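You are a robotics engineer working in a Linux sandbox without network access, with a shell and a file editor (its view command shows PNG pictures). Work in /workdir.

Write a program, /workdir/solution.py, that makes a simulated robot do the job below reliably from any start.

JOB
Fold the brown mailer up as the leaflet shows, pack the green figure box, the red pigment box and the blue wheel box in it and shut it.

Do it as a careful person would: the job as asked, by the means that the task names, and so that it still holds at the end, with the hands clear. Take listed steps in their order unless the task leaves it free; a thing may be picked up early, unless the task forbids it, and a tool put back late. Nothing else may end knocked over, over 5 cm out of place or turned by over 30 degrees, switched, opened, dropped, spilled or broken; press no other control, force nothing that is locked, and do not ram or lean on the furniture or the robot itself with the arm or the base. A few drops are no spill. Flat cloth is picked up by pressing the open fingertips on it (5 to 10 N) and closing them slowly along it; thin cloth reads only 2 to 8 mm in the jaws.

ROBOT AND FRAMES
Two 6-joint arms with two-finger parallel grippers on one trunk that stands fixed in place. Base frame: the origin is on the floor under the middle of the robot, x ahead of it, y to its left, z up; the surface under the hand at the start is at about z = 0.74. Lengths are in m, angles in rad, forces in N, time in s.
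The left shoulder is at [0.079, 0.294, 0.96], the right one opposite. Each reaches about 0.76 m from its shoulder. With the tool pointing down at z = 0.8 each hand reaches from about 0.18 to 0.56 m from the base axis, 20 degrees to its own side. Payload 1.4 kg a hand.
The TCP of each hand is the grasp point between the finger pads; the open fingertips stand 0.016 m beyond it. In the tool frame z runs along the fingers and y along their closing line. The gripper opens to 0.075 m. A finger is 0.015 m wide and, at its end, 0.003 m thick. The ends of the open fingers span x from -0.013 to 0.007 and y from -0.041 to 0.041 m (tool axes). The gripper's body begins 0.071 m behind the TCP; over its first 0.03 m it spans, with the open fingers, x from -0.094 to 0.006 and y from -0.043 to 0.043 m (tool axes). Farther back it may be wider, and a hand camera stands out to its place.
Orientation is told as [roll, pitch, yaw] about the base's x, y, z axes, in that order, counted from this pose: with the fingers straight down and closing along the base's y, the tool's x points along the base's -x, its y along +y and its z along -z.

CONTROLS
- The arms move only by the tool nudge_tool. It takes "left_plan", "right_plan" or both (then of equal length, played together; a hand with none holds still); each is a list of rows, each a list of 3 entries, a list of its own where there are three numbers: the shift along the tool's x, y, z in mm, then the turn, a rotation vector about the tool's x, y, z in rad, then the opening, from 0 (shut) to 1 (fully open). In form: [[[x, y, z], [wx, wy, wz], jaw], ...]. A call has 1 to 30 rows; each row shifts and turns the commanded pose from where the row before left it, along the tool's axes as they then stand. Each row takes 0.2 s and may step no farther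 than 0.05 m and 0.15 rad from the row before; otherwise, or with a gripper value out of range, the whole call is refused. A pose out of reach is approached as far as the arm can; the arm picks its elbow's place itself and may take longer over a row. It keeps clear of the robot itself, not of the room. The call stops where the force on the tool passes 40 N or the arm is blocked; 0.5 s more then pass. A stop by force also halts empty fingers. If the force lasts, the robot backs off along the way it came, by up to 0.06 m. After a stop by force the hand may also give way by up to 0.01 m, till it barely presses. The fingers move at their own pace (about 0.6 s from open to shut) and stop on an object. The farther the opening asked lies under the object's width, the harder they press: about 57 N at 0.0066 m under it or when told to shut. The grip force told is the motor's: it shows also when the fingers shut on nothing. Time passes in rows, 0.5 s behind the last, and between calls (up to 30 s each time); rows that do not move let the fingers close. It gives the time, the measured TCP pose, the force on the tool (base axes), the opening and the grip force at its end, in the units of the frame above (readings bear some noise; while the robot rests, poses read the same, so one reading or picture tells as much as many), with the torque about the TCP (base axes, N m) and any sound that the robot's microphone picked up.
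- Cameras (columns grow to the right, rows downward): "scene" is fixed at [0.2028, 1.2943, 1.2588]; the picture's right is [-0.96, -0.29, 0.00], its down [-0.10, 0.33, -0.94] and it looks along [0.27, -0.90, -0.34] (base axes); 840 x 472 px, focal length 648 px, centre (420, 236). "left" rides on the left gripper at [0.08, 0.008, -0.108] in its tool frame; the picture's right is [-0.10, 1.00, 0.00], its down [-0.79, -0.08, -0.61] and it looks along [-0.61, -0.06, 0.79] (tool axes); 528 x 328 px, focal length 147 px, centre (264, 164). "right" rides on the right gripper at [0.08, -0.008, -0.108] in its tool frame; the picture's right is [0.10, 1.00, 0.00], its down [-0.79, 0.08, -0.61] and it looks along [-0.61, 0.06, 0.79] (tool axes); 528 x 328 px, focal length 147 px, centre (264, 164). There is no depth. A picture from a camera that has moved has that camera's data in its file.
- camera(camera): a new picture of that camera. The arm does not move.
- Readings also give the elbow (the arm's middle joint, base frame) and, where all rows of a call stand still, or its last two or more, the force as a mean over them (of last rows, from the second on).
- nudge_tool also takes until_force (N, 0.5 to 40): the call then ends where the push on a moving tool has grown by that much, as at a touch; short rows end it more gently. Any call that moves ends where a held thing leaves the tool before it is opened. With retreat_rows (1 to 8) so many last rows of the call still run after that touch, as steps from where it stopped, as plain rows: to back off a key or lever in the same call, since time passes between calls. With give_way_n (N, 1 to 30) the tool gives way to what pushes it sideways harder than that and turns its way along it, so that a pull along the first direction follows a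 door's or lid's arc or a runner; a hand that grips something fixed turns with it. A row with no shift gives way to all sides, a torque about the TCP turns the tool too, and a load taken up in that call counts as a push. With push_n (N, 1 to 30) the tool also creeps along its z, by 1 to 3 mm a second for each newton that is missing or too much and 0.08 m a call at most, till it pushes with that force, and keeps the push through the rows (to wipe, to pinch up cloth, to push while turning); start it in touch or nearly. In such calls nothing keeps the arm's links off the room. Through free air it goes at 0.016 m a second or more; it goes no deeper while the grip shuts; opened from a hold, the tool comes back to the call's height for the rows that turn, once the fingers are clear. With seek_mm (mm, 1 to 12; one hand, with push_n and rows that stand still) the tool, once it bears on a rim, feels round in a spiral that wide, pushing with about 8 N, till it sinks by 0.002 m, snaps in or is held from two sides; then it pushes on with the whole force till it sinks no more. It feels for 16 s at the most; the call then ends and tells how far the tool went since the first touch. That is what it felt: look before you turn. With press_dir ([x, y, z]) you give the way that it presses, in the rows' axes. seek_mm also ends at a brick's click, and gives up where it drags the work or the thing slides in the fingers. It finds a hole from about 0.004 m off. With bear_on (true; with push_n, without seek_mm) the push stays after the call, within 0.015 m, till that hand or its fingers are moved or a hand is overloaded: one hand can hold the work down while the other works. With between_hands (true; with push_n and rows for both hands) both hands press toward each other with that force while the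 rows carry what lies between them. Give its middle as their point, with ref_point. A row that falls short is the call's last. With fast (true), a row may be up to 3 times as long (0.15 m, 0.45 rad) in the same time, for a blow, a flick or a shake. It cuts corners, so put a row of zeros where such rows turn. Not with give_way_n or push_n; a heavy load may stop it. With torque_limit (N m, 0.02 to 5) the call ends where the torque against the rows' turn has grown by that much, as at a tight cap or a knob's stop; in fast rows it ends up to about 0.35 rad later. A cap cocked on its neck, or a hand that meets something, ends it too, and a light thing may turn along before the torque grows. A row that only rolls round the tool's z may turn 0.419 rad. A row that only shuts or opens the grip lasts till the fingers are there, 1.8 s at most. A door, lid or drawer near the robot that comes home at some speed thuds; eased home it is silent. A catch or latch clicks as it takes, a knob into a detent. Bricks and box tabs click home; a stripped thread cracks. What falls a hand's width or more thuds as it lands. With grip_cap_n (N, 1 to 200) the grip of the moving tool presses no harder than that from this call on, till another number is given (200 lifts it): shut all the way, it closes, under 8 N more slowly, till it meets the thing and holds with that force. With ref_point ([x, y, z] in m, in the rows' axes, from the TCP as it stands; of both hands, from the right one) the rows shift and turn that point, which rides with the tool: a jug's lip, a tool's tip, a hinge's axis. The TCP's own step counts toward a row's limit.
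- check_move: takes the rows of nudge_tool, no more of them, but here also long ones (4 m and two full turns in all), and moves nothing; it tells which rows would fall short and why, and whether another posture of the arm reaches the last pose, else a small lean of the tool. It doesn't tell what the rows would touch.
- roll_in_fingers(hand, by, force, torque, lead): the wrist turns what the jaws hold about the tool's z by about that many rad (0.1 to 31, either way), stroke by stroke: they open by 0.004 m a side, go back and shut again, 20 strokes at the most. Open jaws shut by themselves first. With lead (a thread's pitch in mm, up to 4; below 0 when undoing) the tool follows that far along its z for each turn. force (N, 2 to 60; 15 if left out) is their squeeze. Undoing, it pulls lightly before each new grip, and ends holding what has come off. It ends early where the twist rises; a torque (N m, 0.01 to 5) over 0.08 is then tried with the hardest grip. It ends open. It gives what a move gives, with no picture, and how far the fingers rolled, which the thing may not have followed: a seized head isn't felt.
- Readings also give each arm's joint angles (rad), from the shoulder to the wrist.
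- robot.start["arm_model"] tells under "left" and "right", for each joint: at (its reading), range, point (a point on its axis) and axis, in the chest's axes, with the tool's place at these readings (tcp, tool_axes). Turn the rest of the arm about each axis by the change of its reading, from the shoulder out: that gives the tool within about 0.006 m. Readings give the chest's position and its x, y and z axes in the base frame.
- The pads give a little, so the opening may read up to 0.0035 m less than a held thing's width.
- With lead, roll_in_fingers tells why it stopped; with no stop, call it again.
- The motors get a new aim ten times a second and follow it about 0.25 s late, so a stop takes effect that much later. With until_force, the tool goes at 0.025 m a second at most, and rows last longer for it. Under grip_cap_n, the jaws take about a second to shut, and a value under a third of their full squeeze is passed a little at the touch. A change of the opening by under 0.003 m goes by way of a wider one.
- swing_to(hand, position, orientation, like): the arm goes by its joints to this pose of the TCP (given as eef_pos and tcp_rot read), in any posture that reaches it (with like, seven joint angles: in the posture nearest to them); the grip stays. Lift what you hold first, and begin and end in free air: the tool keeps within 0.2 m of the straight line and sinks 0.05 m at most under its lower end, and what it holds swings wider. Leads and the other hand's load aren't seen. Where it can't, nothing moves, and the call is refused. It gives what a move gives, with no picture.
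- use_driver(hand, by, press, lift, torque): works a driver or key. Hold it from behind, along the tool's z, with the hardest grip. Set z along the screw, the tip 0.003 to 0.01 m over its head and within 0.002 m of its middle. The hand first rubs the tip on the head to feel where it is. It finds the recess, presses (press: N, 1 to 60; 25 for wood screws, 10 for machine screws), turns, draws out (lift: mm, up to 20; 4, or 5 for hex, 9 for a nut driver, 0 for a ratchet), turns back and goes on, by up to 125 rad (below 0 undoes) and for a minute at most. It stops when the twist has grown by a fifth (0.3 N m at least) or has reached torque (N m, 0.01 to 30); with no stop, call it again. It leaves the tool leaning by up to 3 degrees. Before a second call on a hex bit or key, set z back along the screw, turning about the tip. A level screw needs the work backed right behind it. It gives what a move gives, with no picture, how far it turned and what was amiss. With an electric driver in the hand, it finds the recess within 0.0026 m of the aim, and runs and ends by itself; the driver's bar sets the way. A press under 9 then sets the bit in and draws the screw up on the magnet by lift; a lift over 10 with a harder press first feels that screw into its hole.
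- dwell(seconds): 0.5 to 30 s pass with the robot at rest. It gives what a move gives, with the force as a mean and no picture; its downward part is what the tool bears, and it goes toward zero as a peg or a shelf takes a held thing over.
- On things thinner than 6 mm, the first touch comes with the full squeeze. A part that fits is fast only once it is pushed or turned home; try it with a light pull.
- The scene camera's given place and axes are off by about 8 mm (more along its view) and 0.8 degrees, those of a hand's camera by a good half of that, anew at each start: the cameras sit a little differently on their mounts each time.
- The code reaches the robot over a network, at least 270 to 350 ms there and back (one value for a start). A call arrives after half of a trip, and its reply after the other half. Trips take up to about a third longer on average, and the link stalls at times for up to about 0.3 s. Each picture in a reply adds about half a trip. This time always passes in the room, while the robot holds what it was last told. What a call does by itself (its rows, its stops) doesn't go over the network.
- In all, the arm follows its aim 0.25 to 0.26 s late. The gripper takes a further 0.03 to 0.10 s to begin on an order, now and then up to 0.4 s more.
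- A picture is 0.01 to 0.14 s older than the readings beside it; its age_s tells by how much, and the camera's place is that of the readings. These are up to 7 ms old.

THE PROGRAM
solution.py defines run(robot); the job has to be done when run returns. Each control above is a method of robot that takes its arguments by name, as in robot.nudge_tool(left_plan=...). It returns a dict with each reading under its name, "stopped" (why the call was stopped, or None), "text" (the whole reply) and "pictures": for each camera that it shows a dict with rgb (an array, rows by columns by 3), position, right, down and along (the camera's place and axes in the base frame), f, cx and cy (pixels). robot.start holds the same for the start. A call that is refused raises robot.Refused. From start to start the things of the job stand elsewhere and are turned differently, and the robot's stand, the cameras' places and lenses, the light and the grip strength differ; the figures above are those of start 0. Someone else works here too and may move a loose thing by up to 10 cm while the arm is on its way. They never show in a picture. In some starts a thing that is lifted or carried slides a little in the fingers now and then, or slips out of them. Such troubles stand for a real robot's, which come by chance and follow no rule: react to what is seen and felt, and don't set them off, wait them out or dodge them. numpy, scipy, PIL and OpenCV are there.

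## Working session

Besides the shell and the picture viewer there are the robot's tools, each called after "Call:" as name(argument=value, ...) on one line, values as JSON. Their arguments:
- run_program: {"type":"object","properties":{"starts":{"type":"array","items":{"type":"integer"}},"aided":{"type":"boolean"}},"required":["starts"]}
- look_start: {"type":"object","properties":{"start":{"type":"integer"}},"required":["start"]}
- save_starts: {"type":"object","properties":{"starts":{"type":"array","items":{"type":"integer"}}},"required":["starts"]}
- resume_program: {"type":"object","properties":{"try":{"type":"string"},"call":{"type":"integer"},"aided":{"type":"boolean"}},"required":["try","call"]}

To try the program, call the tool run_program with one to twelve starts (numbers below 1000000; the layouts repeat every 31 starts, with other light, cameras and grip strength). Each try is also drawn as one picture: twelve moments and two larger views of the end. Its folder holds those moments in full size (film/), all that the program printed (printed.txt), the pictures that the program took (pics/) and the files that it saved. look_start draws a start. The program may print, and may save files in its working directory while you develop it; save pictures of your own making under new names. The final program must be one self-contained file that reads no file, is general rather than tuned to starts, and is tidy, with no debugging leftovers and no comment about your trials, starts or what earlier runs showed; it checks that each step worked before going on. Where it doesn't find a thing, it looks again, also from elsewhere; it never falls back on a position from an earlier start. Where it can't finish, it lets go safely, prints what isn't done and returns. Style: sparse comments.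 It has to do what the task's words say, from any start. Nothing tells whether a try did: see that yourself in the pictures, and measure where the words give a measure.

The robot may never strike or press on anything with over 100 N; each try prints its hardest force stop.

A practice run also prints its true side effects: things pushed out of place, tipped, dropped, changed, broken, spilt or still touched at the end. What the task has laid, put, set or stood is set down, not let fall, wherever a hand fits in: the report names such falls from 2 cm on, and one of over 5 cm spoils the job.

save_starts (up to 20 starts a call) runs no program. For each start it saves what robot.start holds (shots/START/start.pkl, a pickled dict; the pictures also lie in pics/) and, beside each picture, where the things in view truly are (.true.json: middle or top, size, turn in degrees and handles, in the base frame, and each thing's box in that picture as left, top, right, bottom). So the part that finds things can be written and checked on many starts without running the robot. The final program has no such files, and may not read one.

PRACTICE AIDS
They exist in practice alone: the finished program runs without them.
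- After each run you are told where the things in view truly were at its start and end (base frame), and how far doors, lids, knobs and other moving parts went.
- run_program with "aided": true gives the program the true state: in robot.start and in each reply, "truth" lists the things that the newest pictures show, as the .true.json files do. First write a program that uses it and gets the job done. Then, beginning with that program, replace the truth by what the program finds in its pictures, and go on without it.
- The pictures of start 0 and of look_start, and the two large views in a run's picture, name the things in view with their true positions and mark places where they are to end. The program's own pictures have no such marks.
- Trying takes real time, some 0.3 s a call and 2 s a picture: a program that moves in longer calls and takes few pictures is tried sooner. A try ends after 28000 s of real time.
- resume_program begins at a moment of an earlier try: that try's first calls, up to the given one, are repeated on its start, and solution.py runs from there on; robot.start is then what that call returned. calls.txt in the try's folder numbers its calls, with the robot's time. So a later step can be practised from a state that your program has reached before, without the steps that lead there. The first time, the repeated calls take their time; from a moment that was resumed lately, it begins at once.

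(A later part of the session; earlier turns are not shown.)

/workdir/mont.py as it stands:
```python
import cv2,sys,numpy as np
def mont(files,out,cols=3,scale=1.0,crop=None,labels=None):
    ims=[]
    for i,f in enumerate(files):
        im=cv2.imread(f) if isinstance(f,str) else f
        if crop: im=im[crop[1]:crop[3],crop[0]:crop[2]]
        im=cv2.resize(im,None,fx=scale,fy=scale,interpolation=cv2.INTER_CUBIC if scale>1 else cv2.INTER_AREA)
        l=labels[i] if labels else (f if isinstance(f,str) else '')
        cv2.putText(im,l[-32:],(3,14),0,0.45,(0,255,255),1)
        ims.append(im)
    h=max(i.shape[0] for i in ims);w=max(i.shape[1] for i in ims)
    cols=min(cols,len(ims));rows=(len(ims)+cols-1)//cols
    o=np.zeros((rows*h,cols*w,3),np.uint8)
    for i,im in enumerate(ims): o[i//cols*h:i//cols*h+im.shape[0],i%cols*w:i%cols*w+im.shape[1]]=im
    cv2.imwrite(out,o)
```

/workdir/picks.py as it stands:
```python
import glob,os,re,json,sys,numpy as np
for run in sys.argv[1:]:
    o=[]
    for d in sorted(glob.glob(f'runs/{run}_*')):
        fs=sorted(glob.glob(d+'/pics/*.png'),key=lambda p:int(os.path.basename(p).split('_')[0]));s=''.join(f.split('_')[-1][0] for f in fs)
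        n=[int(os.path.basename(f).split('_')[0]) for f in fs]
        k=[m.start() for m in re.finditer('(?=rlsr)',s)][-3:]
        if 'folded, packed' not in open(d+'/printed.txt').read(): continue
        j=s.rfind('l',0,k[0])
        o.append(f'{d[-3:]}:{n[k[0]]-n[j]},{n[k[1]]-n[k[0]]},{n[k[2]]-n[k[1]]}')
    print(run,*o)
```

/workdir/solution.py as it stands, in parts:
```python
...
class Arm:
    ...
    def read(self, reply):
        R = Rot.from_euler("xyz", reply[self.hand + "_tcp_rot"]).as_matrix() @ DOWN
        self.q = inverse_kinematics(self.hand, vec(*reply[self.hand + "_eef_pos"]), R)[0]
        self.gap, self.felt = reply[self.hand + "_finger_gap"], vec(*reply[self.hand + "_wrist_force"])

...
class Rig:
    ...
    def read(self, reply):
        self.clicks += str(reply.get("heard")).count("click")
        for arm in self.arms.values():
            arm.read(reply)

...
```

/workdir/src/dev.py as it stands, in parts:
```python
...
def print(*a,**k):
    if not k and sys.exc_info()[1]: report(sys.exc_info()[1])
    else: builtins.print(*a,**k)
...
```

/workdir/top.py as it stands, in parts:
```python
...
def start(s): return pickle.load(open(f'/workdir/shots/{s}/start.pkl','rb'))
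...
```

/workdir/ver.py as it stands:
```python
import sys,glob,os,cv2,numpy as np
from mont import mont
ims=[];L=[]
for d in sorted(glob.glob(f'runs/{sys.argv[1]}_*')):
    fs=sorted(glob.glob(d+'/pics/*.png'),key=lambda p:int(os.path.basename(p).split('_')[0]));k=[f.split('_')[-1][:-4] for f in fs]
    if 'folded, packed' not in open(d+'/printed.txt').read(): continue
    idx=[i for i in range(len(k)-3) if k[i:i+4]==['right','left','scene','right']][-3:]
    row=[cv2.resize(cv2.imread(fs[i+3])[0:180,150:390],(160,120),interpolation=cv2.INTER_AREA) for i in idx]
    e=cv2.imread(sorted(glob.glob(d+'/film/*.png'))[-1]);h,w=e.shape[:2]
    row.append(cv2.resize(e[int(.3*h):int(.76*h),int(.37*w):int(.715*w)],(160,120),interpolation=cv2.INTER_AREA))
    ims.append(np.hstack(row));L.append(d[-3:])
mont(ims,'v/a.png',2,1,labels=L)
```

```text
truly, at the start (base frame, m): brown mailer middle [0.443, 0.162, 0.741], turned -122.0 degrees; green figure box middle [0.293, -0.166, 0.748], turned -56.0 degrees; brown mailer inside top [0.446, 0.16, 0.743], turned -122.0 degrees; red pigment box middle [0.422, -0.204, 0.748], turned 141.0 degrees; blue wheel box middle [0.665, -0.14, 0.748], turned 108.0 degrees; brown mailer right inner wall middle [0.326, -0.024, 0.741], turned to 0.0 degrees (shut 90.0, open 0.0); brown mailer right front ear middle [0.293, 0.105, 0.741], turned to -0.0 degrees (shut 90.0, open 0.0); brown mailer right wall top middle [0.347, 0.009, 0.741], turned to 0.0 degrees (shut 90.0, open 0.0); brown mailer front wall middle [0.36, 0.214, 0.741], turned to 0.0 degrees (shut 90.0, open 0.0); brown mailer right back ear middle [0.457, 0.002, 0.741], turned to 0.0 degrees (shut 90.0, open 0.0); brown mailer right outer wall middle [0.368, 0.043, 0.741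], turned to 0.0 degrees (shut 90.0, open 0.0); brown mailer right lid wing middle [0.544, -0.042, 0.741], turned to 0.0 degrees (shut 90.0, open 0.0); brown mailer left front ear middle [0.428, 0.321, 0.741], turned to -0.0 degrees (shut 90.0, open 0.0); brown mailer back wall middle [0.526, 0.11, 0.741], turned to -0.0 degrees (shut 90.0, open 0.0); brown mailer left outer wall middle [0.517, 0.281, 0.741], turned to 0.0 degrees (shut 90.0, open 0.0); brown mailer left wall top middle [0.538, 0.314, 0.741], turned to 0.0 degrees (shut 90.0, open 0.0)
truly, at the end (base frame, m): brown mailer right wall top middle [0.432, -0.093, 0.815], turned to 88.6 degrees (shut 90.0, open 0.0); brown mailer right outer wall middle [0.432, -0.096, 0.778], turned to 89.6 degrees (shut 90.0, open 0.0); brown mailer right inner wall middle [0.432, -0.089, 0.779], turned to 90.9 degrees (shut 90.0, open 0.0); brown mailer left wall top middle [0.427, 0.108, 0.815], turned to 81.5 degrees (shut 90.0, open 0.0); brown mailer lid middle [0.43, 0.007, 0.812], turned to 91.1 degrees (shut 90.0, open 0.0); brown mailer left outer wall middle [0.427, 0.111, 0.778], turned to 89.7 degrees (shut 90.0, open 0.0); brown mailer left lid wing middle [0.429, 0.1, 0.785], turned to 89.2 degrees (shut 90.0, open 0.0); brown mailer left inner wall middle [0.428, 0.104, 0.78], turned to 97.8 degrees (shut 90.0, open 0.0); brown mailer front wall middle [0.368, 0.006, 0.778], turned to 89.3 degrees (shut 90.0, open 0.0)
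truly, parts that move: brown mailer right inner wall turns from 90 (shut) to 0 (open) degrees: 0 at the start, 0 to 110.3 on the way, 90.9 at the end; brown mailer right front ear turns from 90 (shut) to 0 (open) degrees: -0 at the start, -0 to 166.3 on the way, 89.6 at the end; brown mailer right wall top turns from 90 (shut) to 0 (open) degrees: 0 at the start, 0 to 98 on the way, 88.6 at the end; brown mailer front wall turns from 90 (shut) to 0 (open) degrees: 0 at the start, 0 to 93.6 on the way, 89.3 at the end; brown mailer right back ear turns from 90 (shut) to 0 (open) degrees: 0 at the start, -29.1 to 89.9 on the way, 89.6 at the end; brown mailer right outer wall turns from 90 (shut) to 0 (open) degrees: 0 at the start, 0 to 90 on the way, 89.6 at the end; brown mailer right lid wing turns from 90 (shut) to 0 (open) degrees: 0 at the start, -10.3 to 99 on the way, 89.2 at the end; brown mailer left front ear turns from 90 (shut) to 0 (open) degrees: -0 at the start, -0 to 166 on the way, 89.6 at the end
The mailer is folded, packed and shut.

start 221: the program ran to its end; ended at 1253 s after 539 calls; force stops 0; side effects: none; picture: runs/156_start221/film.png
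truly, at the start (base frame, m): brown mailer middle [0.413, 0.21, 0.741], turned -80.0 degrees; green figure box middle [0.447, -0.295, 0.748], turned 6.0 degrees; brown mailer inside top [0.417, 0.211, 0.743], turned -80.0 degrees; red pigment box middle [0.368, -0.121, 0.748], turned 42.0 degrees; blue wheel box middle [0.549, -0.106, 0.748], turned 60.0 degrees; brown mailer front wall middle [0.317, 0.194, 0.741], turned to 0.0 degrees (shut 90.0, open 0.0); brown mailer right front ear middle [0.339, 0.069, 0.741], turned to -0.0 degrees (shut 90.0, open 0.0); brown mailer right outer wall middle [0.436, 0.072, 0.741], turned to 0.0 degrees (shut 90.0, open 0.0); brown mailer right wall top middle [0.443, 0.033, 0.741], turned to 0.0 degrees (shut 90.0, open 0.0); brown mailer left front ear middle [0.297, 0.32, 0.741], turned to -0.0 degrees (shut 90.0, open 0.0); brown mailer right inner wall middle [0.45, -0.006, 0.741], turned to 0.0 degrees (shut 90.0, open 0.0); brown mailer back wall middle [0.51, 0.227, 0.741], turned to -0.0 degrees (shut 90.0, open 0.0); brown mailer right back ear middle [0.53, 0.101, 0.741], turned to 0.0 degrees (shut 90.0, open 0.0); brown mailer left outer wall middle [0.39, 0.349, 0.741], turned to 0.0 degrees (shut 90.0, open 0.0); brown mailer left wall top middle [0.383, 0.388, 0.741], turned to 0.0 degrees (shut 90.0, open 0.0); brown mailer left back ear middle [0.487, 0.352, 0.741], turned to 0.0 degrees (shut 90.0, open 0.0)
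truly, at the end (base frame, m): brown mailer right wall top middle [0.433, -0.096, 0.815], turned to 88.9 degrees (shut 90.0, open 0.0); brown mailer right outer wall middle [0.433, -0.099, 0.778], turned to 89.6 degrees (shut 90.0, open 0.0); brown mailer right inner wall middle [0.433, -0.092, 0.779], turned to 90.5 degrees (shut 90.0, open 0.0); brown mailer left wall top middle [0.427, 0.105, 0.815], turned to 85.4 degrees (shut 90.0, open 0.0); brown mailer lid middle [0.43, 0.004, 0.812], turned to 91.0 degrees (shut 90.0, open 0.0); brown mailer left outer wall middle [0.427, 0.108, 0.778], turned to 89.6 degrees (shut 90.0, open 0.0); brown mailer left lid wing middle [0.428, 0.097, 0.785], turned to 89.2 degrees (shut 90.0, open 0.0); brown mailer left inner wall middle [0.427, 0.101, 0.779], turned to 94.0 degrees (shut 90.0, open 0.0); brown mailer front wall middle [0.368, 0.002, 0.778], turned to 89.3 degrees (shut 90.0, open 0.0)
truly, parts that move: brown mailer front wall turns from 90 (shut) to 0 (open) degrees: 0 at the start, 0 to 94.1 on the way, 89.3 at the end; brown mailer right front ear turns from 90 (shut) to 0 (open) degrees: -0 at the start, -0 to 167 on the way, 89.6 at the end; brown mailer right outer wall turns from 90 (shut) to 0 (open) degrees: 0 at the start, 0 to 89.9 on the way, 89.6 at the end; brown mailer right wall top turns from 90 (shut) to 0 (open) degrees: 0 at the start, 0 to 98.2 on the way, 88.9 at the end; brown mailer left front ear turns from 90 (shut) to 0 (open) degrees: -0 at the start, -0 to 168.2 on the way, 89.6 at the end; brown mailer right inner wall turns from 90 (shut) to 0 (open) degrees: 0 at the start, -0.1 to 106.1 on the way, 90.5 at the end; brown mailer back wall turns from 90 (shut) to 0 (open) degrees: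 -0 at the start, -0 to 148.7 on the way, 91 at the end; brown mailer right back ear turns from 90 (shut) to 0 (open) degrees: 0 at the start, -29.7 to 89.6 on the way, 89.6 at the end
The mailer is folded, packed and shut.

start 222: the program ran to its end; ended at 1422 s after 600 calls; force stops 0; side effects: none; picture: runs/156_start222/film.png
truly, at the start (base frame, m): brown mailer middle [0.283, 0.191, 0.741], turned -78.0 degrees; green figure box middle [0.374, -0.164, 0.748], turned 175.0 degrees; brown mailer inside top [0.287, 0.192, 0.743], turned -78.0 degrees; red pigment box middle [0.354, -0.29, 0.748], turned 137.0 degrees; blue wheel box middle [0.514, -0.237, 0.748], turned 81.0 degrees; brown mailer right outer wall middle [0.311, 0.054, 0.741], turned to 0.0 degrees (shut 90.0, open 0.0); brown mailer back wall middle [0.379, 0.211, 0.741], turned to -0.0 degrees (shut 90.0, open 0.0); brown mailer front wall middle [0.187, 0.172, 0.741], turned to 0.0 degrees (shut 90.0, open 0.0); brown mailer right back ear middle [0.403, 0.086, 0.741], turned to 0.0 degrees (shut 90.0, open 0.0); brown mailer right front ear middle [0.214, 0.047, 0.741], turned to -0.0 degrees (shut 90.0, open 0.0); brown mailer right wall top middle [0.319, 0.015, 0.741], turned to 0.0 degrees (shut 90.0, open 0.0); brown mailer right inner wall middle [0.327, -0.023, 0.741], turned to 0.0 degrees (shut 90.0, open 0.0); brown mailer left outer wall middle [0.255, 0.329, 0.741], turned to 0.0 degrees (shut 90.0, open 0.0); brown mailer lid middle [0.473, 0.23, 0.741], turned to -0.0 degrees (shut 90.0, open 0.0); brown mailer right lid wing middle [0.497, 0.113, 0.741], turned to 0.0 degrees (shut 90.0, open 0.0); brown mailer left back ear middle [0.352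, 0.336, 0.741], turned to 0.0 degrees (shut 90.0, open 0.0)
truly, at the end (base frame, m): brown mailer right wall top middle [0.42, -0.094, 0.815], turned to 88.7 degrees (shut 90.0, open 0.0); brown mailer right outer wall middle [0.42, -0.098, 0.778], turned to 89.6 degrees (shut 90.0, open 0.0); brown mailer right inner wall middle [0.42, -0.091, 0.779], turned to 90.7 degrees (shut 90.0, open 0.0); brown mailer left wall top middle [0.416, 0.106, 0.815], turned to 88.1 degrees (shut 90.0, open 0.0); brown mailer lid middle [0.418, 0.006, 0.812], turned to 91.1 degrees (shut 90.0, open 0.0); brown mailer left outer wall middle [0.416, 0.109, 0.778], turned to 89.6 degrees (shut 90.0, open 0.0); brown mailer left lid wing middle [0.417, 0.098, 0.785], turned to 89.2 degrees (shut 90.0, open 0.0); brown mailer left inner wall middle [0.416, 0.102, 0.779], turned to 91.4 degrees (shut 90.0, open 0.0); brown mailer front wall middle [0.356, 0.005, 0.778], turned to 89.3 degrees (shut 90.0, open 0.0); brown mailer tuck flap middle [0.359, 0.005, 0.777], turned to 88.5 degrees (shut 90.0, open 0.0)
truly, parts that move: brown mailer right outer wall turns from 90 (shut) to 0 (open) degrees: 0 at the start, 0 to 89.9 on the way, 89.6 at the end; brown mailer back wall turns from 90 (shut) to 0 (open) degrees: -0 at the start, -0.1 to 147.5 on the way, 91 at the end; brown mailer front wall turns from 90 (shut) to 0 (open) degrees: 0 at the start, 0 to 93.3 on the way, 89.3 at the end; brown mailer right back ear turns from 90 (shut) to 0 (open) degrees: 0 at the start, -26.5 to 93.3 on the way, 89.6 at the end; brown mailer right front ear turns from 90 (shut) to 0 (open) degrees: -0 at the start, -0 to 167.8 on the way, 89.5 at the end; brown mailer right wall top turns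 from 90 (shut) to 0 (open) degrees: 0 at the start, -0.2 to 97.5 on the way, 88.7 at the end; brown mailer right inner wall turns from 90 (shut) to 0 (open) degrees: 0 at the start, -0.1 to 109 on the way, 90.7 at the end; brown mailer left outer wall turns from 90 (shut) to 0 (open) degrees: 0 at the start, -0.2 to 90.2 on the way, 89.6 at the end
The mailer is folded, packed and shut.

start 223: the program ran to its end; ended at 1393 s after 580 calls; force stops 0; side effects: none; picture: runs/156_start223/film.png
truly, at the start (base frame, m): brown mailer middle [0.419, 0.157, 0.741], turned -106.0 degrees; green figure box middle [0.281, -0.315, 0.748], turned 66.0 degrees; brown mailer inside top [0.422, 0.156, 0.743], turned -106.0 degrees; red pigment box middle [0.713, -0.136, 0.748], turned 37.0 degrees; blue wheel box middle [0.578, -0.165, 0.748], turned -66.0 degrees; brown mailer right front ear middle [0.291, 0.061, 0.741], turned to -0.0 degrees (shut 90.0, open 0.0); brown mailer right outer wall middle [0.38, 0.023, 0.741], turned to 0.0 degrees (shut 90.0, open 0.0); brown mailer front wall middle [0.325, 0.184, 0.741], turned to 0.0 degrees (shut 90.0, open 0.0); brown mailer right wall top middle [0.369, -0.016, 0.741], turned to 0.0 degrees (shut 90.0, open 0.0); brown mailer right inner wall middle [0.359, -0.053, 0.741], turned to 0.0 degrees (shut 90.0, open 0.0); brown mailer right back ear middle [0.477, 0.008, 0.741], turned to 0.0 degrees (shut 90.0, open 0.0); brown mailer back wall middle [0.513, 0.13, 0.741], turned to -0.0 degrees (shut 90.0, open 0.0); brown mailer left front ear middle [0.361, 0.307, 0.741], turned to -0.0 degrees (shut 90.0, open 0.0); brown mailer left outer wall middle [0.457, 0.292, 0.741], turned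 to 0.0 degrees (shut 90.0, open 0.0); brown mailer right lid wing middle [0.573, -0.011, 0.741], turned to 0.0 degrees (shut 90.0, open 0.0); brown mailer left back ear middle [0.546, 0.254, 0.741], turned to 0.0 degrees (shut 90.0, open 0.0)
truly, at the end (base frame, m): brown mailer right wall top middle [0.429, -0.089, 0.815], turned to 87.8 degrees (shut 90.0, open 0.0); brown mailer right outer wall middle [0.43, -0.092, 0.778], turned to 89.6 degrees (shut 90.0, open 0.0); brown mailer right inner wall middle [0.429, -0.085, 0.779], turned to 91.7 degrees (shut 90.0, open 0.0); brown mailer left wall top middle [0.42, 0.112, 0.815], turned to 87.8 degrees (shut 90.0, open 0.0); brown mailer lid middle [0.425, 0.011, 0.812], turned to 91.1 degrees (shut 90.0, open 0.0); brown mailer left outer wall middle [0.42, 0.115, 0.778], turned to 89.6 degrees (shut 90.0, open 0.0); brown mailer left lid wing middle [0.421, 0.104, 0.785], turned to 89.2 degrees (shut 90.0, open 0.0); brown mailer left inner wall middle [0.42, 0.108, 0.779], turned to 91.6 degrees (shut 90.0, open 0.0); brown mailer front wall middle [0.363, 0.008, 0.778], turned to 89.4 degrees (shut 90.0, open 0.0)
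truly, parts that move: brown mailer right front ear turns from 90 (shut) to 0 (open) degrees: -0 at the start, -0 to 168.6 on the way, 89.6 at the end; brown mailer right outer wall turns from 90 (shut) to 0 (open) degrees: 0 at the start, 0 to 90.2 on the way, 89.6 at the end; brown mailer front wall turns from 90 (shut) to 0 (open) degrees: 0 at the start, 0 to 94.5 on the way, 89.4 at the end; brown mailer right wall top turns from 90 (shut) to 0 (open) degrees: 0 at the start, 0 to 89.5 on the way, 87.8 at the end; brown mailer right inner wall turns from 90 (shut) to 0 (open) degrees: 0 at the start, 0 to 104.6 on the way, 91.7 at the end; brown mailer right back ear turns from 90 (shut) to 0 (open) degrees: 0 at the start, -31.7 to 89.8 on the way, 89.6 at the end; brown mailer back wall turns from 90 (shut) to 0 (open) degrees: -0 at the start, -0.1 to 149.1 on the way, 91 at the end; brown mailer left front ear turns from 90 (shut) to 0 (open) degrees: -0 at the start, -0 to 167 on the way, 89.5 at the end
The mailer is folded, packed and shut.

start 224: the program ran to its end; ended at 1281 s after 537 calls; force stops 0; side effects: none; picture: runs/156_start224/film.png
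truly, at the start (base frame, m): brown mailer middle [0.433, 0.143, 0.741], turned -76.0 degrees; green figure box middle [0.447, -0.318, 0.748], turned 92.0 degrees; brown mailer inside top [0.437, 0.144, 0.743], turned -76.0 degrees; red pigment box middle [0.383, -0.138, 0.748], turned -80.0 degrees; blue wheel box middle [0.516, -0.161, 0.748], turned -153.0 degrees; brown mailer front wall middle [0.338, 0.119, 0.741], turned to 0.0 degrees (shut 90.0, open 0.0); brown mailer left front ear middle [0.308, 0.243, 0.741], turned to -0.0 degrees (shut 90.0, open 0.0); brown mailer right front ear middle [0.37, -0.004, 0.741], turned to -0.0 degrees (shut 90.0, open 0.0); brown mailer right inner wall middle [0.487, -0.069, 0.741], turned to 0.0 degrees (shut 90.0, open 0.0); brown mailer left outer wall middle [0.398, 0.279, 0.741], turned to 0.0 degrees (shut 90.0, open 0.0); brown mailer right outer wall middle [0.467, 0.007, 0.741], turned to 0.0 degrees (shut 90.0, open 0.0); brown mailer right wall top middle [0.477, -0.031, 0.741], turned to 0.0 degrees (shut 90.0, open 0.0); brown mailer left wall top middle [0.388, 0.317, 0.741], turned to 0.0 degrees (shut 90.0, open 0.0); brown mailer back wall middle [0.528, 0.167, 0.741], turned to -0.0 degrees (shut 90.0, open 0.0); brown mailer left inner wall middle [0.379, 0.355, 0.741], turned to 0.0 degrees (shut 90.0, open 0.0); brown mailer left back ear middle [0.495, 0.29, 0.741], turned to 0.0 degrees (shut 90.0, open 0.0)
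truly, at the end (base frame, m): brown mailer right wall top middle [0.42, -0.096, 0.815], turned to 89.0 degrees (shut 90.0, open 0.0); brown mailer right outer wall middle [0.42, -0.1, 0.778], turned to 89.6 degrees (shut 90.0, open 0.0); brown mailer right inner wall middle [0.42, -0.093, 0.779], turned to 90.4 degrees (shut 90.0, open 0.0); brown mailer left wall top middle [0.415, 0.104, 0.815], turned to 87.3 degrees (shut 90.0, open 0.0); brown mailer lid middle [0.418, 0.004, 0.812], turned to 91.1 degrees (shut 90.0, open 0.0); brown mailer left outer wall middle [0.415, 0.107, 0.778], turned to 89.6 degrees (shut 90.0, open 0.0); brown mailer left lid wing middle [0.416, 0.096, 0.785], turned to 89.2 degrees (shut 90.0, open 0.0); brown mailer left inner wall middle [0.415, 0.1, 0.779], turned to 92.2 degrees (shut 90.0, open 0.0); brown mailer front wall middle [0.356, 0.002, 0.778], turned to 89.3 degrees (shut 90.0, open 0.0); brown mailer tuck flap middle [0.359, 0.002, 0.777], turned to 88.6 degrees (shut 90.0, open 0.0)
truly, parts that move: brown mailer front wall turns from 90 (shut) to 0 (open) degrees: 0 at the start, 0 to 93.7 on the way, 89.3 at the end; brown mailer left front ear turns from 90 (shut) to 0 (open) degrees: -0 at the start, -0 to 168.5 on the way, 89.6 at the end; brown mailer right front ear turns from 90 (shut) to 0 (open) degrees: -0 at the start, -0 to 168.8 on the way, 89.5 at the end; brown mailer right inner wall turns from 90 (shut) to 0 (open) degrees: 0 at the start, -0.1 to 109.2 on the way, 90.4 at the end; brown mailer left outer wall turns from 90 (shut) to 0 (open) degrees: 0 at the start, -0.3 to 90.3 on the way, 89.6 at the end; brown mailer right outer wall turns from 90 (shut) to 0 (open) degrees: 0 at the start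, 0 to 90.1 on the way, 89.6 at the end; brown mailer right wall top turns from 90 (shut) to 0 (open) degrees: 0 at the start, -0.1 to 98.7 on the way, 89 at the end; brown mailer left wall top turns from 90 (shut) to 0 (open) degrees: 0 at the start, -0.4 to 90.8 on the way, 87.3 at the end
The mailer is folded, packed and shut.

start 225: the program ran to its end; ended at 1241 s after 536 calls; force stops 0; side effects: none; picture: runs/156_start225/film.png
truly, at the start (base frame, m): brown mailer middle [0.443, 0.033, 0.741], turned -21.0 degrees; green figure box middle [0.316, -0.343, 0.748], turned -127.0 degrees; brown mailer inside top [0.445, 0.037, 0.743], turned -21.0 degrees; red pigment box middle [0.397, -0.185, 0.748], turned 73.0 degrees; blue wheel box middle [0.661, -0.191, 0.748], turned 164.0 degrees; brown mailer left outer wall middle [0.312, 0.083, 0.741], turned to 0.0 degrees (shut 90.0, open 0.0); brown mailer left wall top middle [0.275, 0.097, 0.741], turned to 0.0 degrees (shut 90.0, open 0.0); brown mailer left back ear middle [0.358, 0.169, 0.741], turned to 0.0 degrees (shut 90.0, open 0.0); brown mailer left inner wall middle [0.238, 0.111, 0.741], turned to 0.0 degrees (shut 90.0, open 0.0); brown mailer left front ear middle [0.289, -0.012, 0.741], turned to -0.0 degrees (shut 90.0, open 0.0); brown mailer back wall middle [0.478, 0.125, 0.741], turned to -0.0 degrees (shut 90.0, open 0.0); brown mailer front wall middle [0.408, -0.058, 0.741], turned to 0.0 degrees (shut 90.0, open 0.0); brown mailer left lid wing middle [0.401, 0.257, 0.741], turned to 0.0 degrees (shut 90.0, open 0.0); brown mailer lid middle [0.512, 0.215, 0.741], turned to -0.0 degrees (shut 90.0, open 0.0); brown mailer right outer wall middle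 [0.574, -0.017, 0.741], turned to 0.0 degrees (shut 90.0, open 0.0); brown mailer right back ear middle [0.597, 0.078, 0.741], turned to 0.0 degrees (shut 90.0, open 0.0)
truly, at the end (base frame, m): brown mailer right wall top middle [0.437, -0.098, 0.815], turned to 89.2 degrees (shut 90.0, open 0.0); brown mailer right outer wall middle [0.437, -0.101, 0.778], turned to 89.6 degrees (shut 90.0, open 0.0); brown mailer right inner wall middle [0.437, -0.094, 0.779], turned to 90.2 degrees (shut 90.0, open 0.0); brown mailer left wall top middle [0.439, 0.102, 0.815], turned to 87.6 degrees (shut 90.0, open 0.0); brown mailer lid middle [0.438, 0.002, 0.812], turned to 91.1 degrees (shut 90.0, open 0.0); brown mailer left outer wall middle [0.439, 0.106, 0.778], turned to 89.6 degrees (shut 90.0, open 0.0); brown mailer left lid wing middle [0.44, 0.094, 0.785], turned to 89.2 degrees (shut 90.0, open 0.0); brown mailer left inner wall middle [0.439, 0.099, 0.779], turned to 91.8 degrees (shut 90.0, open 0.0); brown mailer front wall middle [0.376, 0.003, 0.778], turned to 89.3 degrees (shut 90.0, open 0.0)
truly, parts that move: brown mailer left outer wall turns from 90 (shut) to 0 (open) degrees: 0 at the start, -0.2 to 90.3 on the way, 89.6 at the end; brown mailer left wall top turns from 90 (shut) to 0 (open) degrees: 0 at the start, 0 to 90.8 on the way, 87.6 at the end; brown mailer left back ear turns from 90 (shut) to 0 (open) degrees: 0 at the start, -9.9 to 120.8 on the way, 89.5 at the end; brown mailer left inner wall turns from 90 (shut) to 0 (open) degrees: 0 at the start, 0 to 109.2 on the way, 91.8 at the end; brown mailer left front ear turns from 90 (shut) to 0 (open) degrees: -0 at the start, -0 to 164.8 on the way, 89.5 at the end; brown mailer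 back wall turns from 90 (shut) to 0 (open) degrees: -0 at the start, -0.1 to 147.2 on the way, 91 at the end; brown mailer front wall turns from 90 (shut) to 0 (open) degrees: 0 at the start, -1.4 to 93.4 on the way, 89.3 at the end; brown mailer left lid wing turns from 90 (shut) to 0 (open) degrees: 0 at the start, 0 to 89.2 on the way, 89.2 at the end
The mailer is folded, packed and shut.
```

```bash
cd /workdir && python ver.py 156 && python picks.py 156; cmp solution.py runs/156_start225/solution.py && echo same; grep -n "#" solution.py | cut -c1-150; grep -n "^import\|^from\|print(" solution.py; python - <<'E'
import ast,re
s=open('solution.py').read();t=ast.parse(s)
names=[n.name for n in ast.walk(t) if isinstance(n,(ast.FunctionDef,ast.ClassDef))]+[x.id for n in t.body if isinstance(n,ast.Assign) for g in n.targets for x in ast.walk(g) if isinstance(x,ast.Name)]
print('unused',[n for n in names if len(re.findall(r'\b'+n+r'\b',s))<2 and not n.startswith('__')])
import glob,os
for d in sorted(glob.glob('runs/156_*')):
    fs=sorted(glob.glob(d+'/pics/*.png'),key=lambda p:int(os.path.basename(p).split('_')[0]))
    print(d[-3:],''.join(f.split('_')[-1][0] for f in fs)[:75])
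E
```

```text
156 215:23,17,18 216:28,20,17 217:25,17,20 218:23,20,17 219:23,18,20 220:25,18,17 221:25,18,17 222:22,18,18 223:22,18,18 224:23,20,17 225:23,18,17 275:38,20,48
same
512:    # Glare can wash the colour out.
636:                # Card that gives way between the jaws stops a call too; the callers check their holds themselves.
1088:            # The fingertips slip on the card, so they go farther by the share that was lost last time.
1537:        # The box may hide too much of the tray for a new measurement; then the last one stands.
6:import re
7:from contextlib import suppress
8:from functools import partial
9:from typing import NamedTuple
11:import cv2
12:import numpy as np
13:from scipy.linalg import block_diag
14:from scipy.spatial.distance import cdist
15:from scipy.spatial.transform import Rotation as Rot
487:def footprint(place, size, margin=0.0):
989:        own = np.float32(footprint(place, vec(*BOXES[name]) + (0, 30)) * 1000)
991:                for corners in [footprint(places[other], vec(*BOXES[other]) + (0, 30)) * 1000] for a in corners for b in corners]
1018:        outlines = {name: footprint(places[name], BOXES[name]) for name in BOXES}
1794:            print(f"Could not {task}: {trouble}")
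1803:            print("Not done: " + "; ".join(task for task, _ in STEPS[number:]))
1805:    print("The mailer is folded, packed and shut.")
unused []
215 slrslrllllllrrrrrrrsrrsrrrrsrrrsslrslrslrslrlllllllllrrrrrrrrrlsrrslslslsls
216 slrslrllllllrrrrrrrsrrsrrsrrsslrslrslrlllllllllrrrrrrrrrlsrrslslslslslsrsrs
217 slrslrllllllrrrrrrrsrrsrrrrsrrsslrslrslrlllllllllrrrrrrrrrlsrrslslslslslsrs
218 slrslrllllllrrrrrrrsrrsrrsrrsslrslrslrslrlllllllllrrrrrrrrrlsrrslslslslslsr
219 slrslrllllllrrrrrrrsrrsrrsrrsrrrsslrslrslrslrlllllllllrrrrrrrrrlsrrslslslsl
220 slrslrllllllrrrrrrrsrrsrrsrrrsslrslrslrslrlllllllllrrrrrrrrrlsrrslslslslsls
221 slrslrllllllrrrrrrrsrrsrrrsrrrsrslrslrslrslrlllllllllrrrrrrrrrlsrrslslslsls
222 slrslrllllllrrrrrrrsrrsrrsrrrrsslrslrslrslrslrslrslrlllllllllrrrrrrrrrlsrrs
223 slrslrllllllrrrrrrrsrsrrsrrsrsrrrsrsrrrsrrrsslrslrslrslrslrlllllllllrrrrrrr
224 slrslrllllllrrrrrrrsrrsrrsrrsslrslrslrslrlllllllllrrrrrrrrrlsrrslslslslslsr
225 slrslrllllllrrrrrrrsrrsrrsslrslrslrslrslrlllllllllrrrrrrrrrlsrrslslslslslsr
275 slrslrllllllrrrrrrrsrrsrrsrrsrrsslrslrslrslrslrslrlllllllllrrrrrrrrrlsrrsls
```

View /workdir/v/a.png

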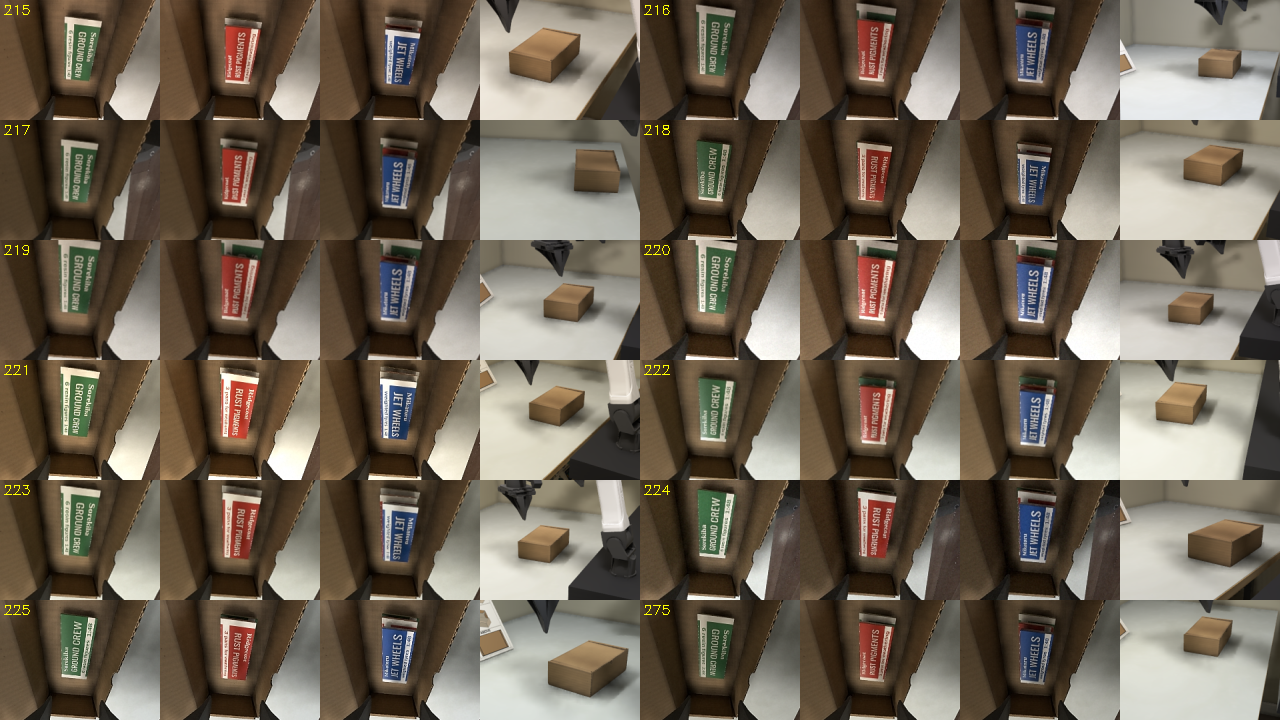

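```bash
cd /workdir && python - <<'E'
import glob,os,re,cv2
from mont import mont
ims=[];L=[]
def add(s,a,b):
    for f in fs[a:b]:
        if 'right' in f: ims.append(cv2.resize(cv2.imread(f)[0:230,110:420],(128,95),interpolation=cv2.INTER_AREA));L.append(f'{s}:'+os.path.basename(f)[:3])
for st in (275,216,219,223):
    fs=sorted(glob.glob(f'runs/156_start{st}/pics/*.png'),key=lambda p:int(os.path.basename(p).split('_')[0]));s=''.join(f.split('_')[-1][0] for f in fs)
    k=[m.start() for m in re.finditer('(?=rlsr)',s)][-3:];j=s.rfind('l',0,k[0])
    if st==275: add(st,j+4,k[0]);add(st,k[1]+4,k[2])
    elif st==216: add(st,j+4,k[0])
    else: add(st,19,s.index('sslr'))
mont(ims,'v/a.png',10,1,labels=L)
E
```

```text
(no output)
```

View /workdir/v/a.png

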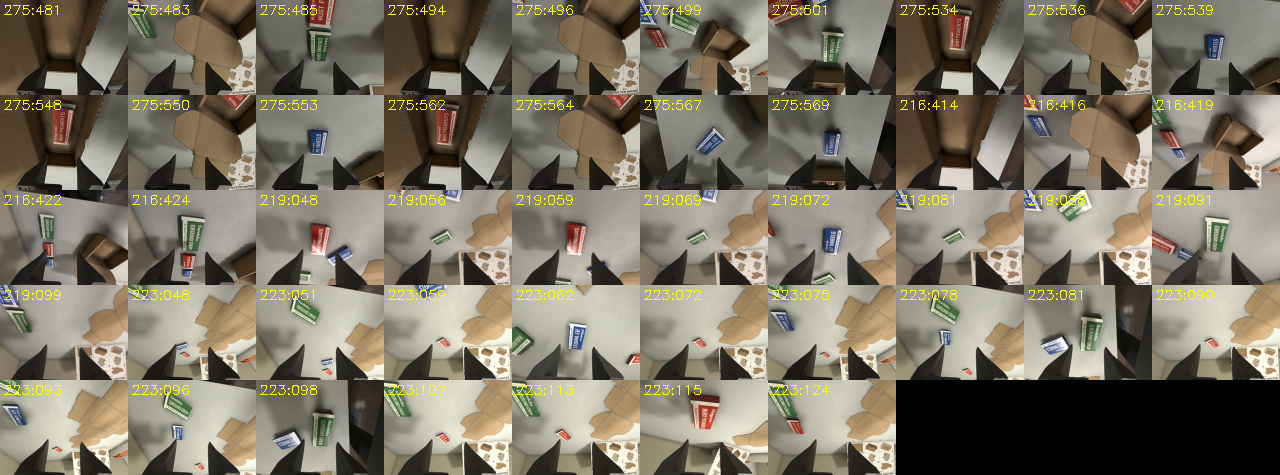

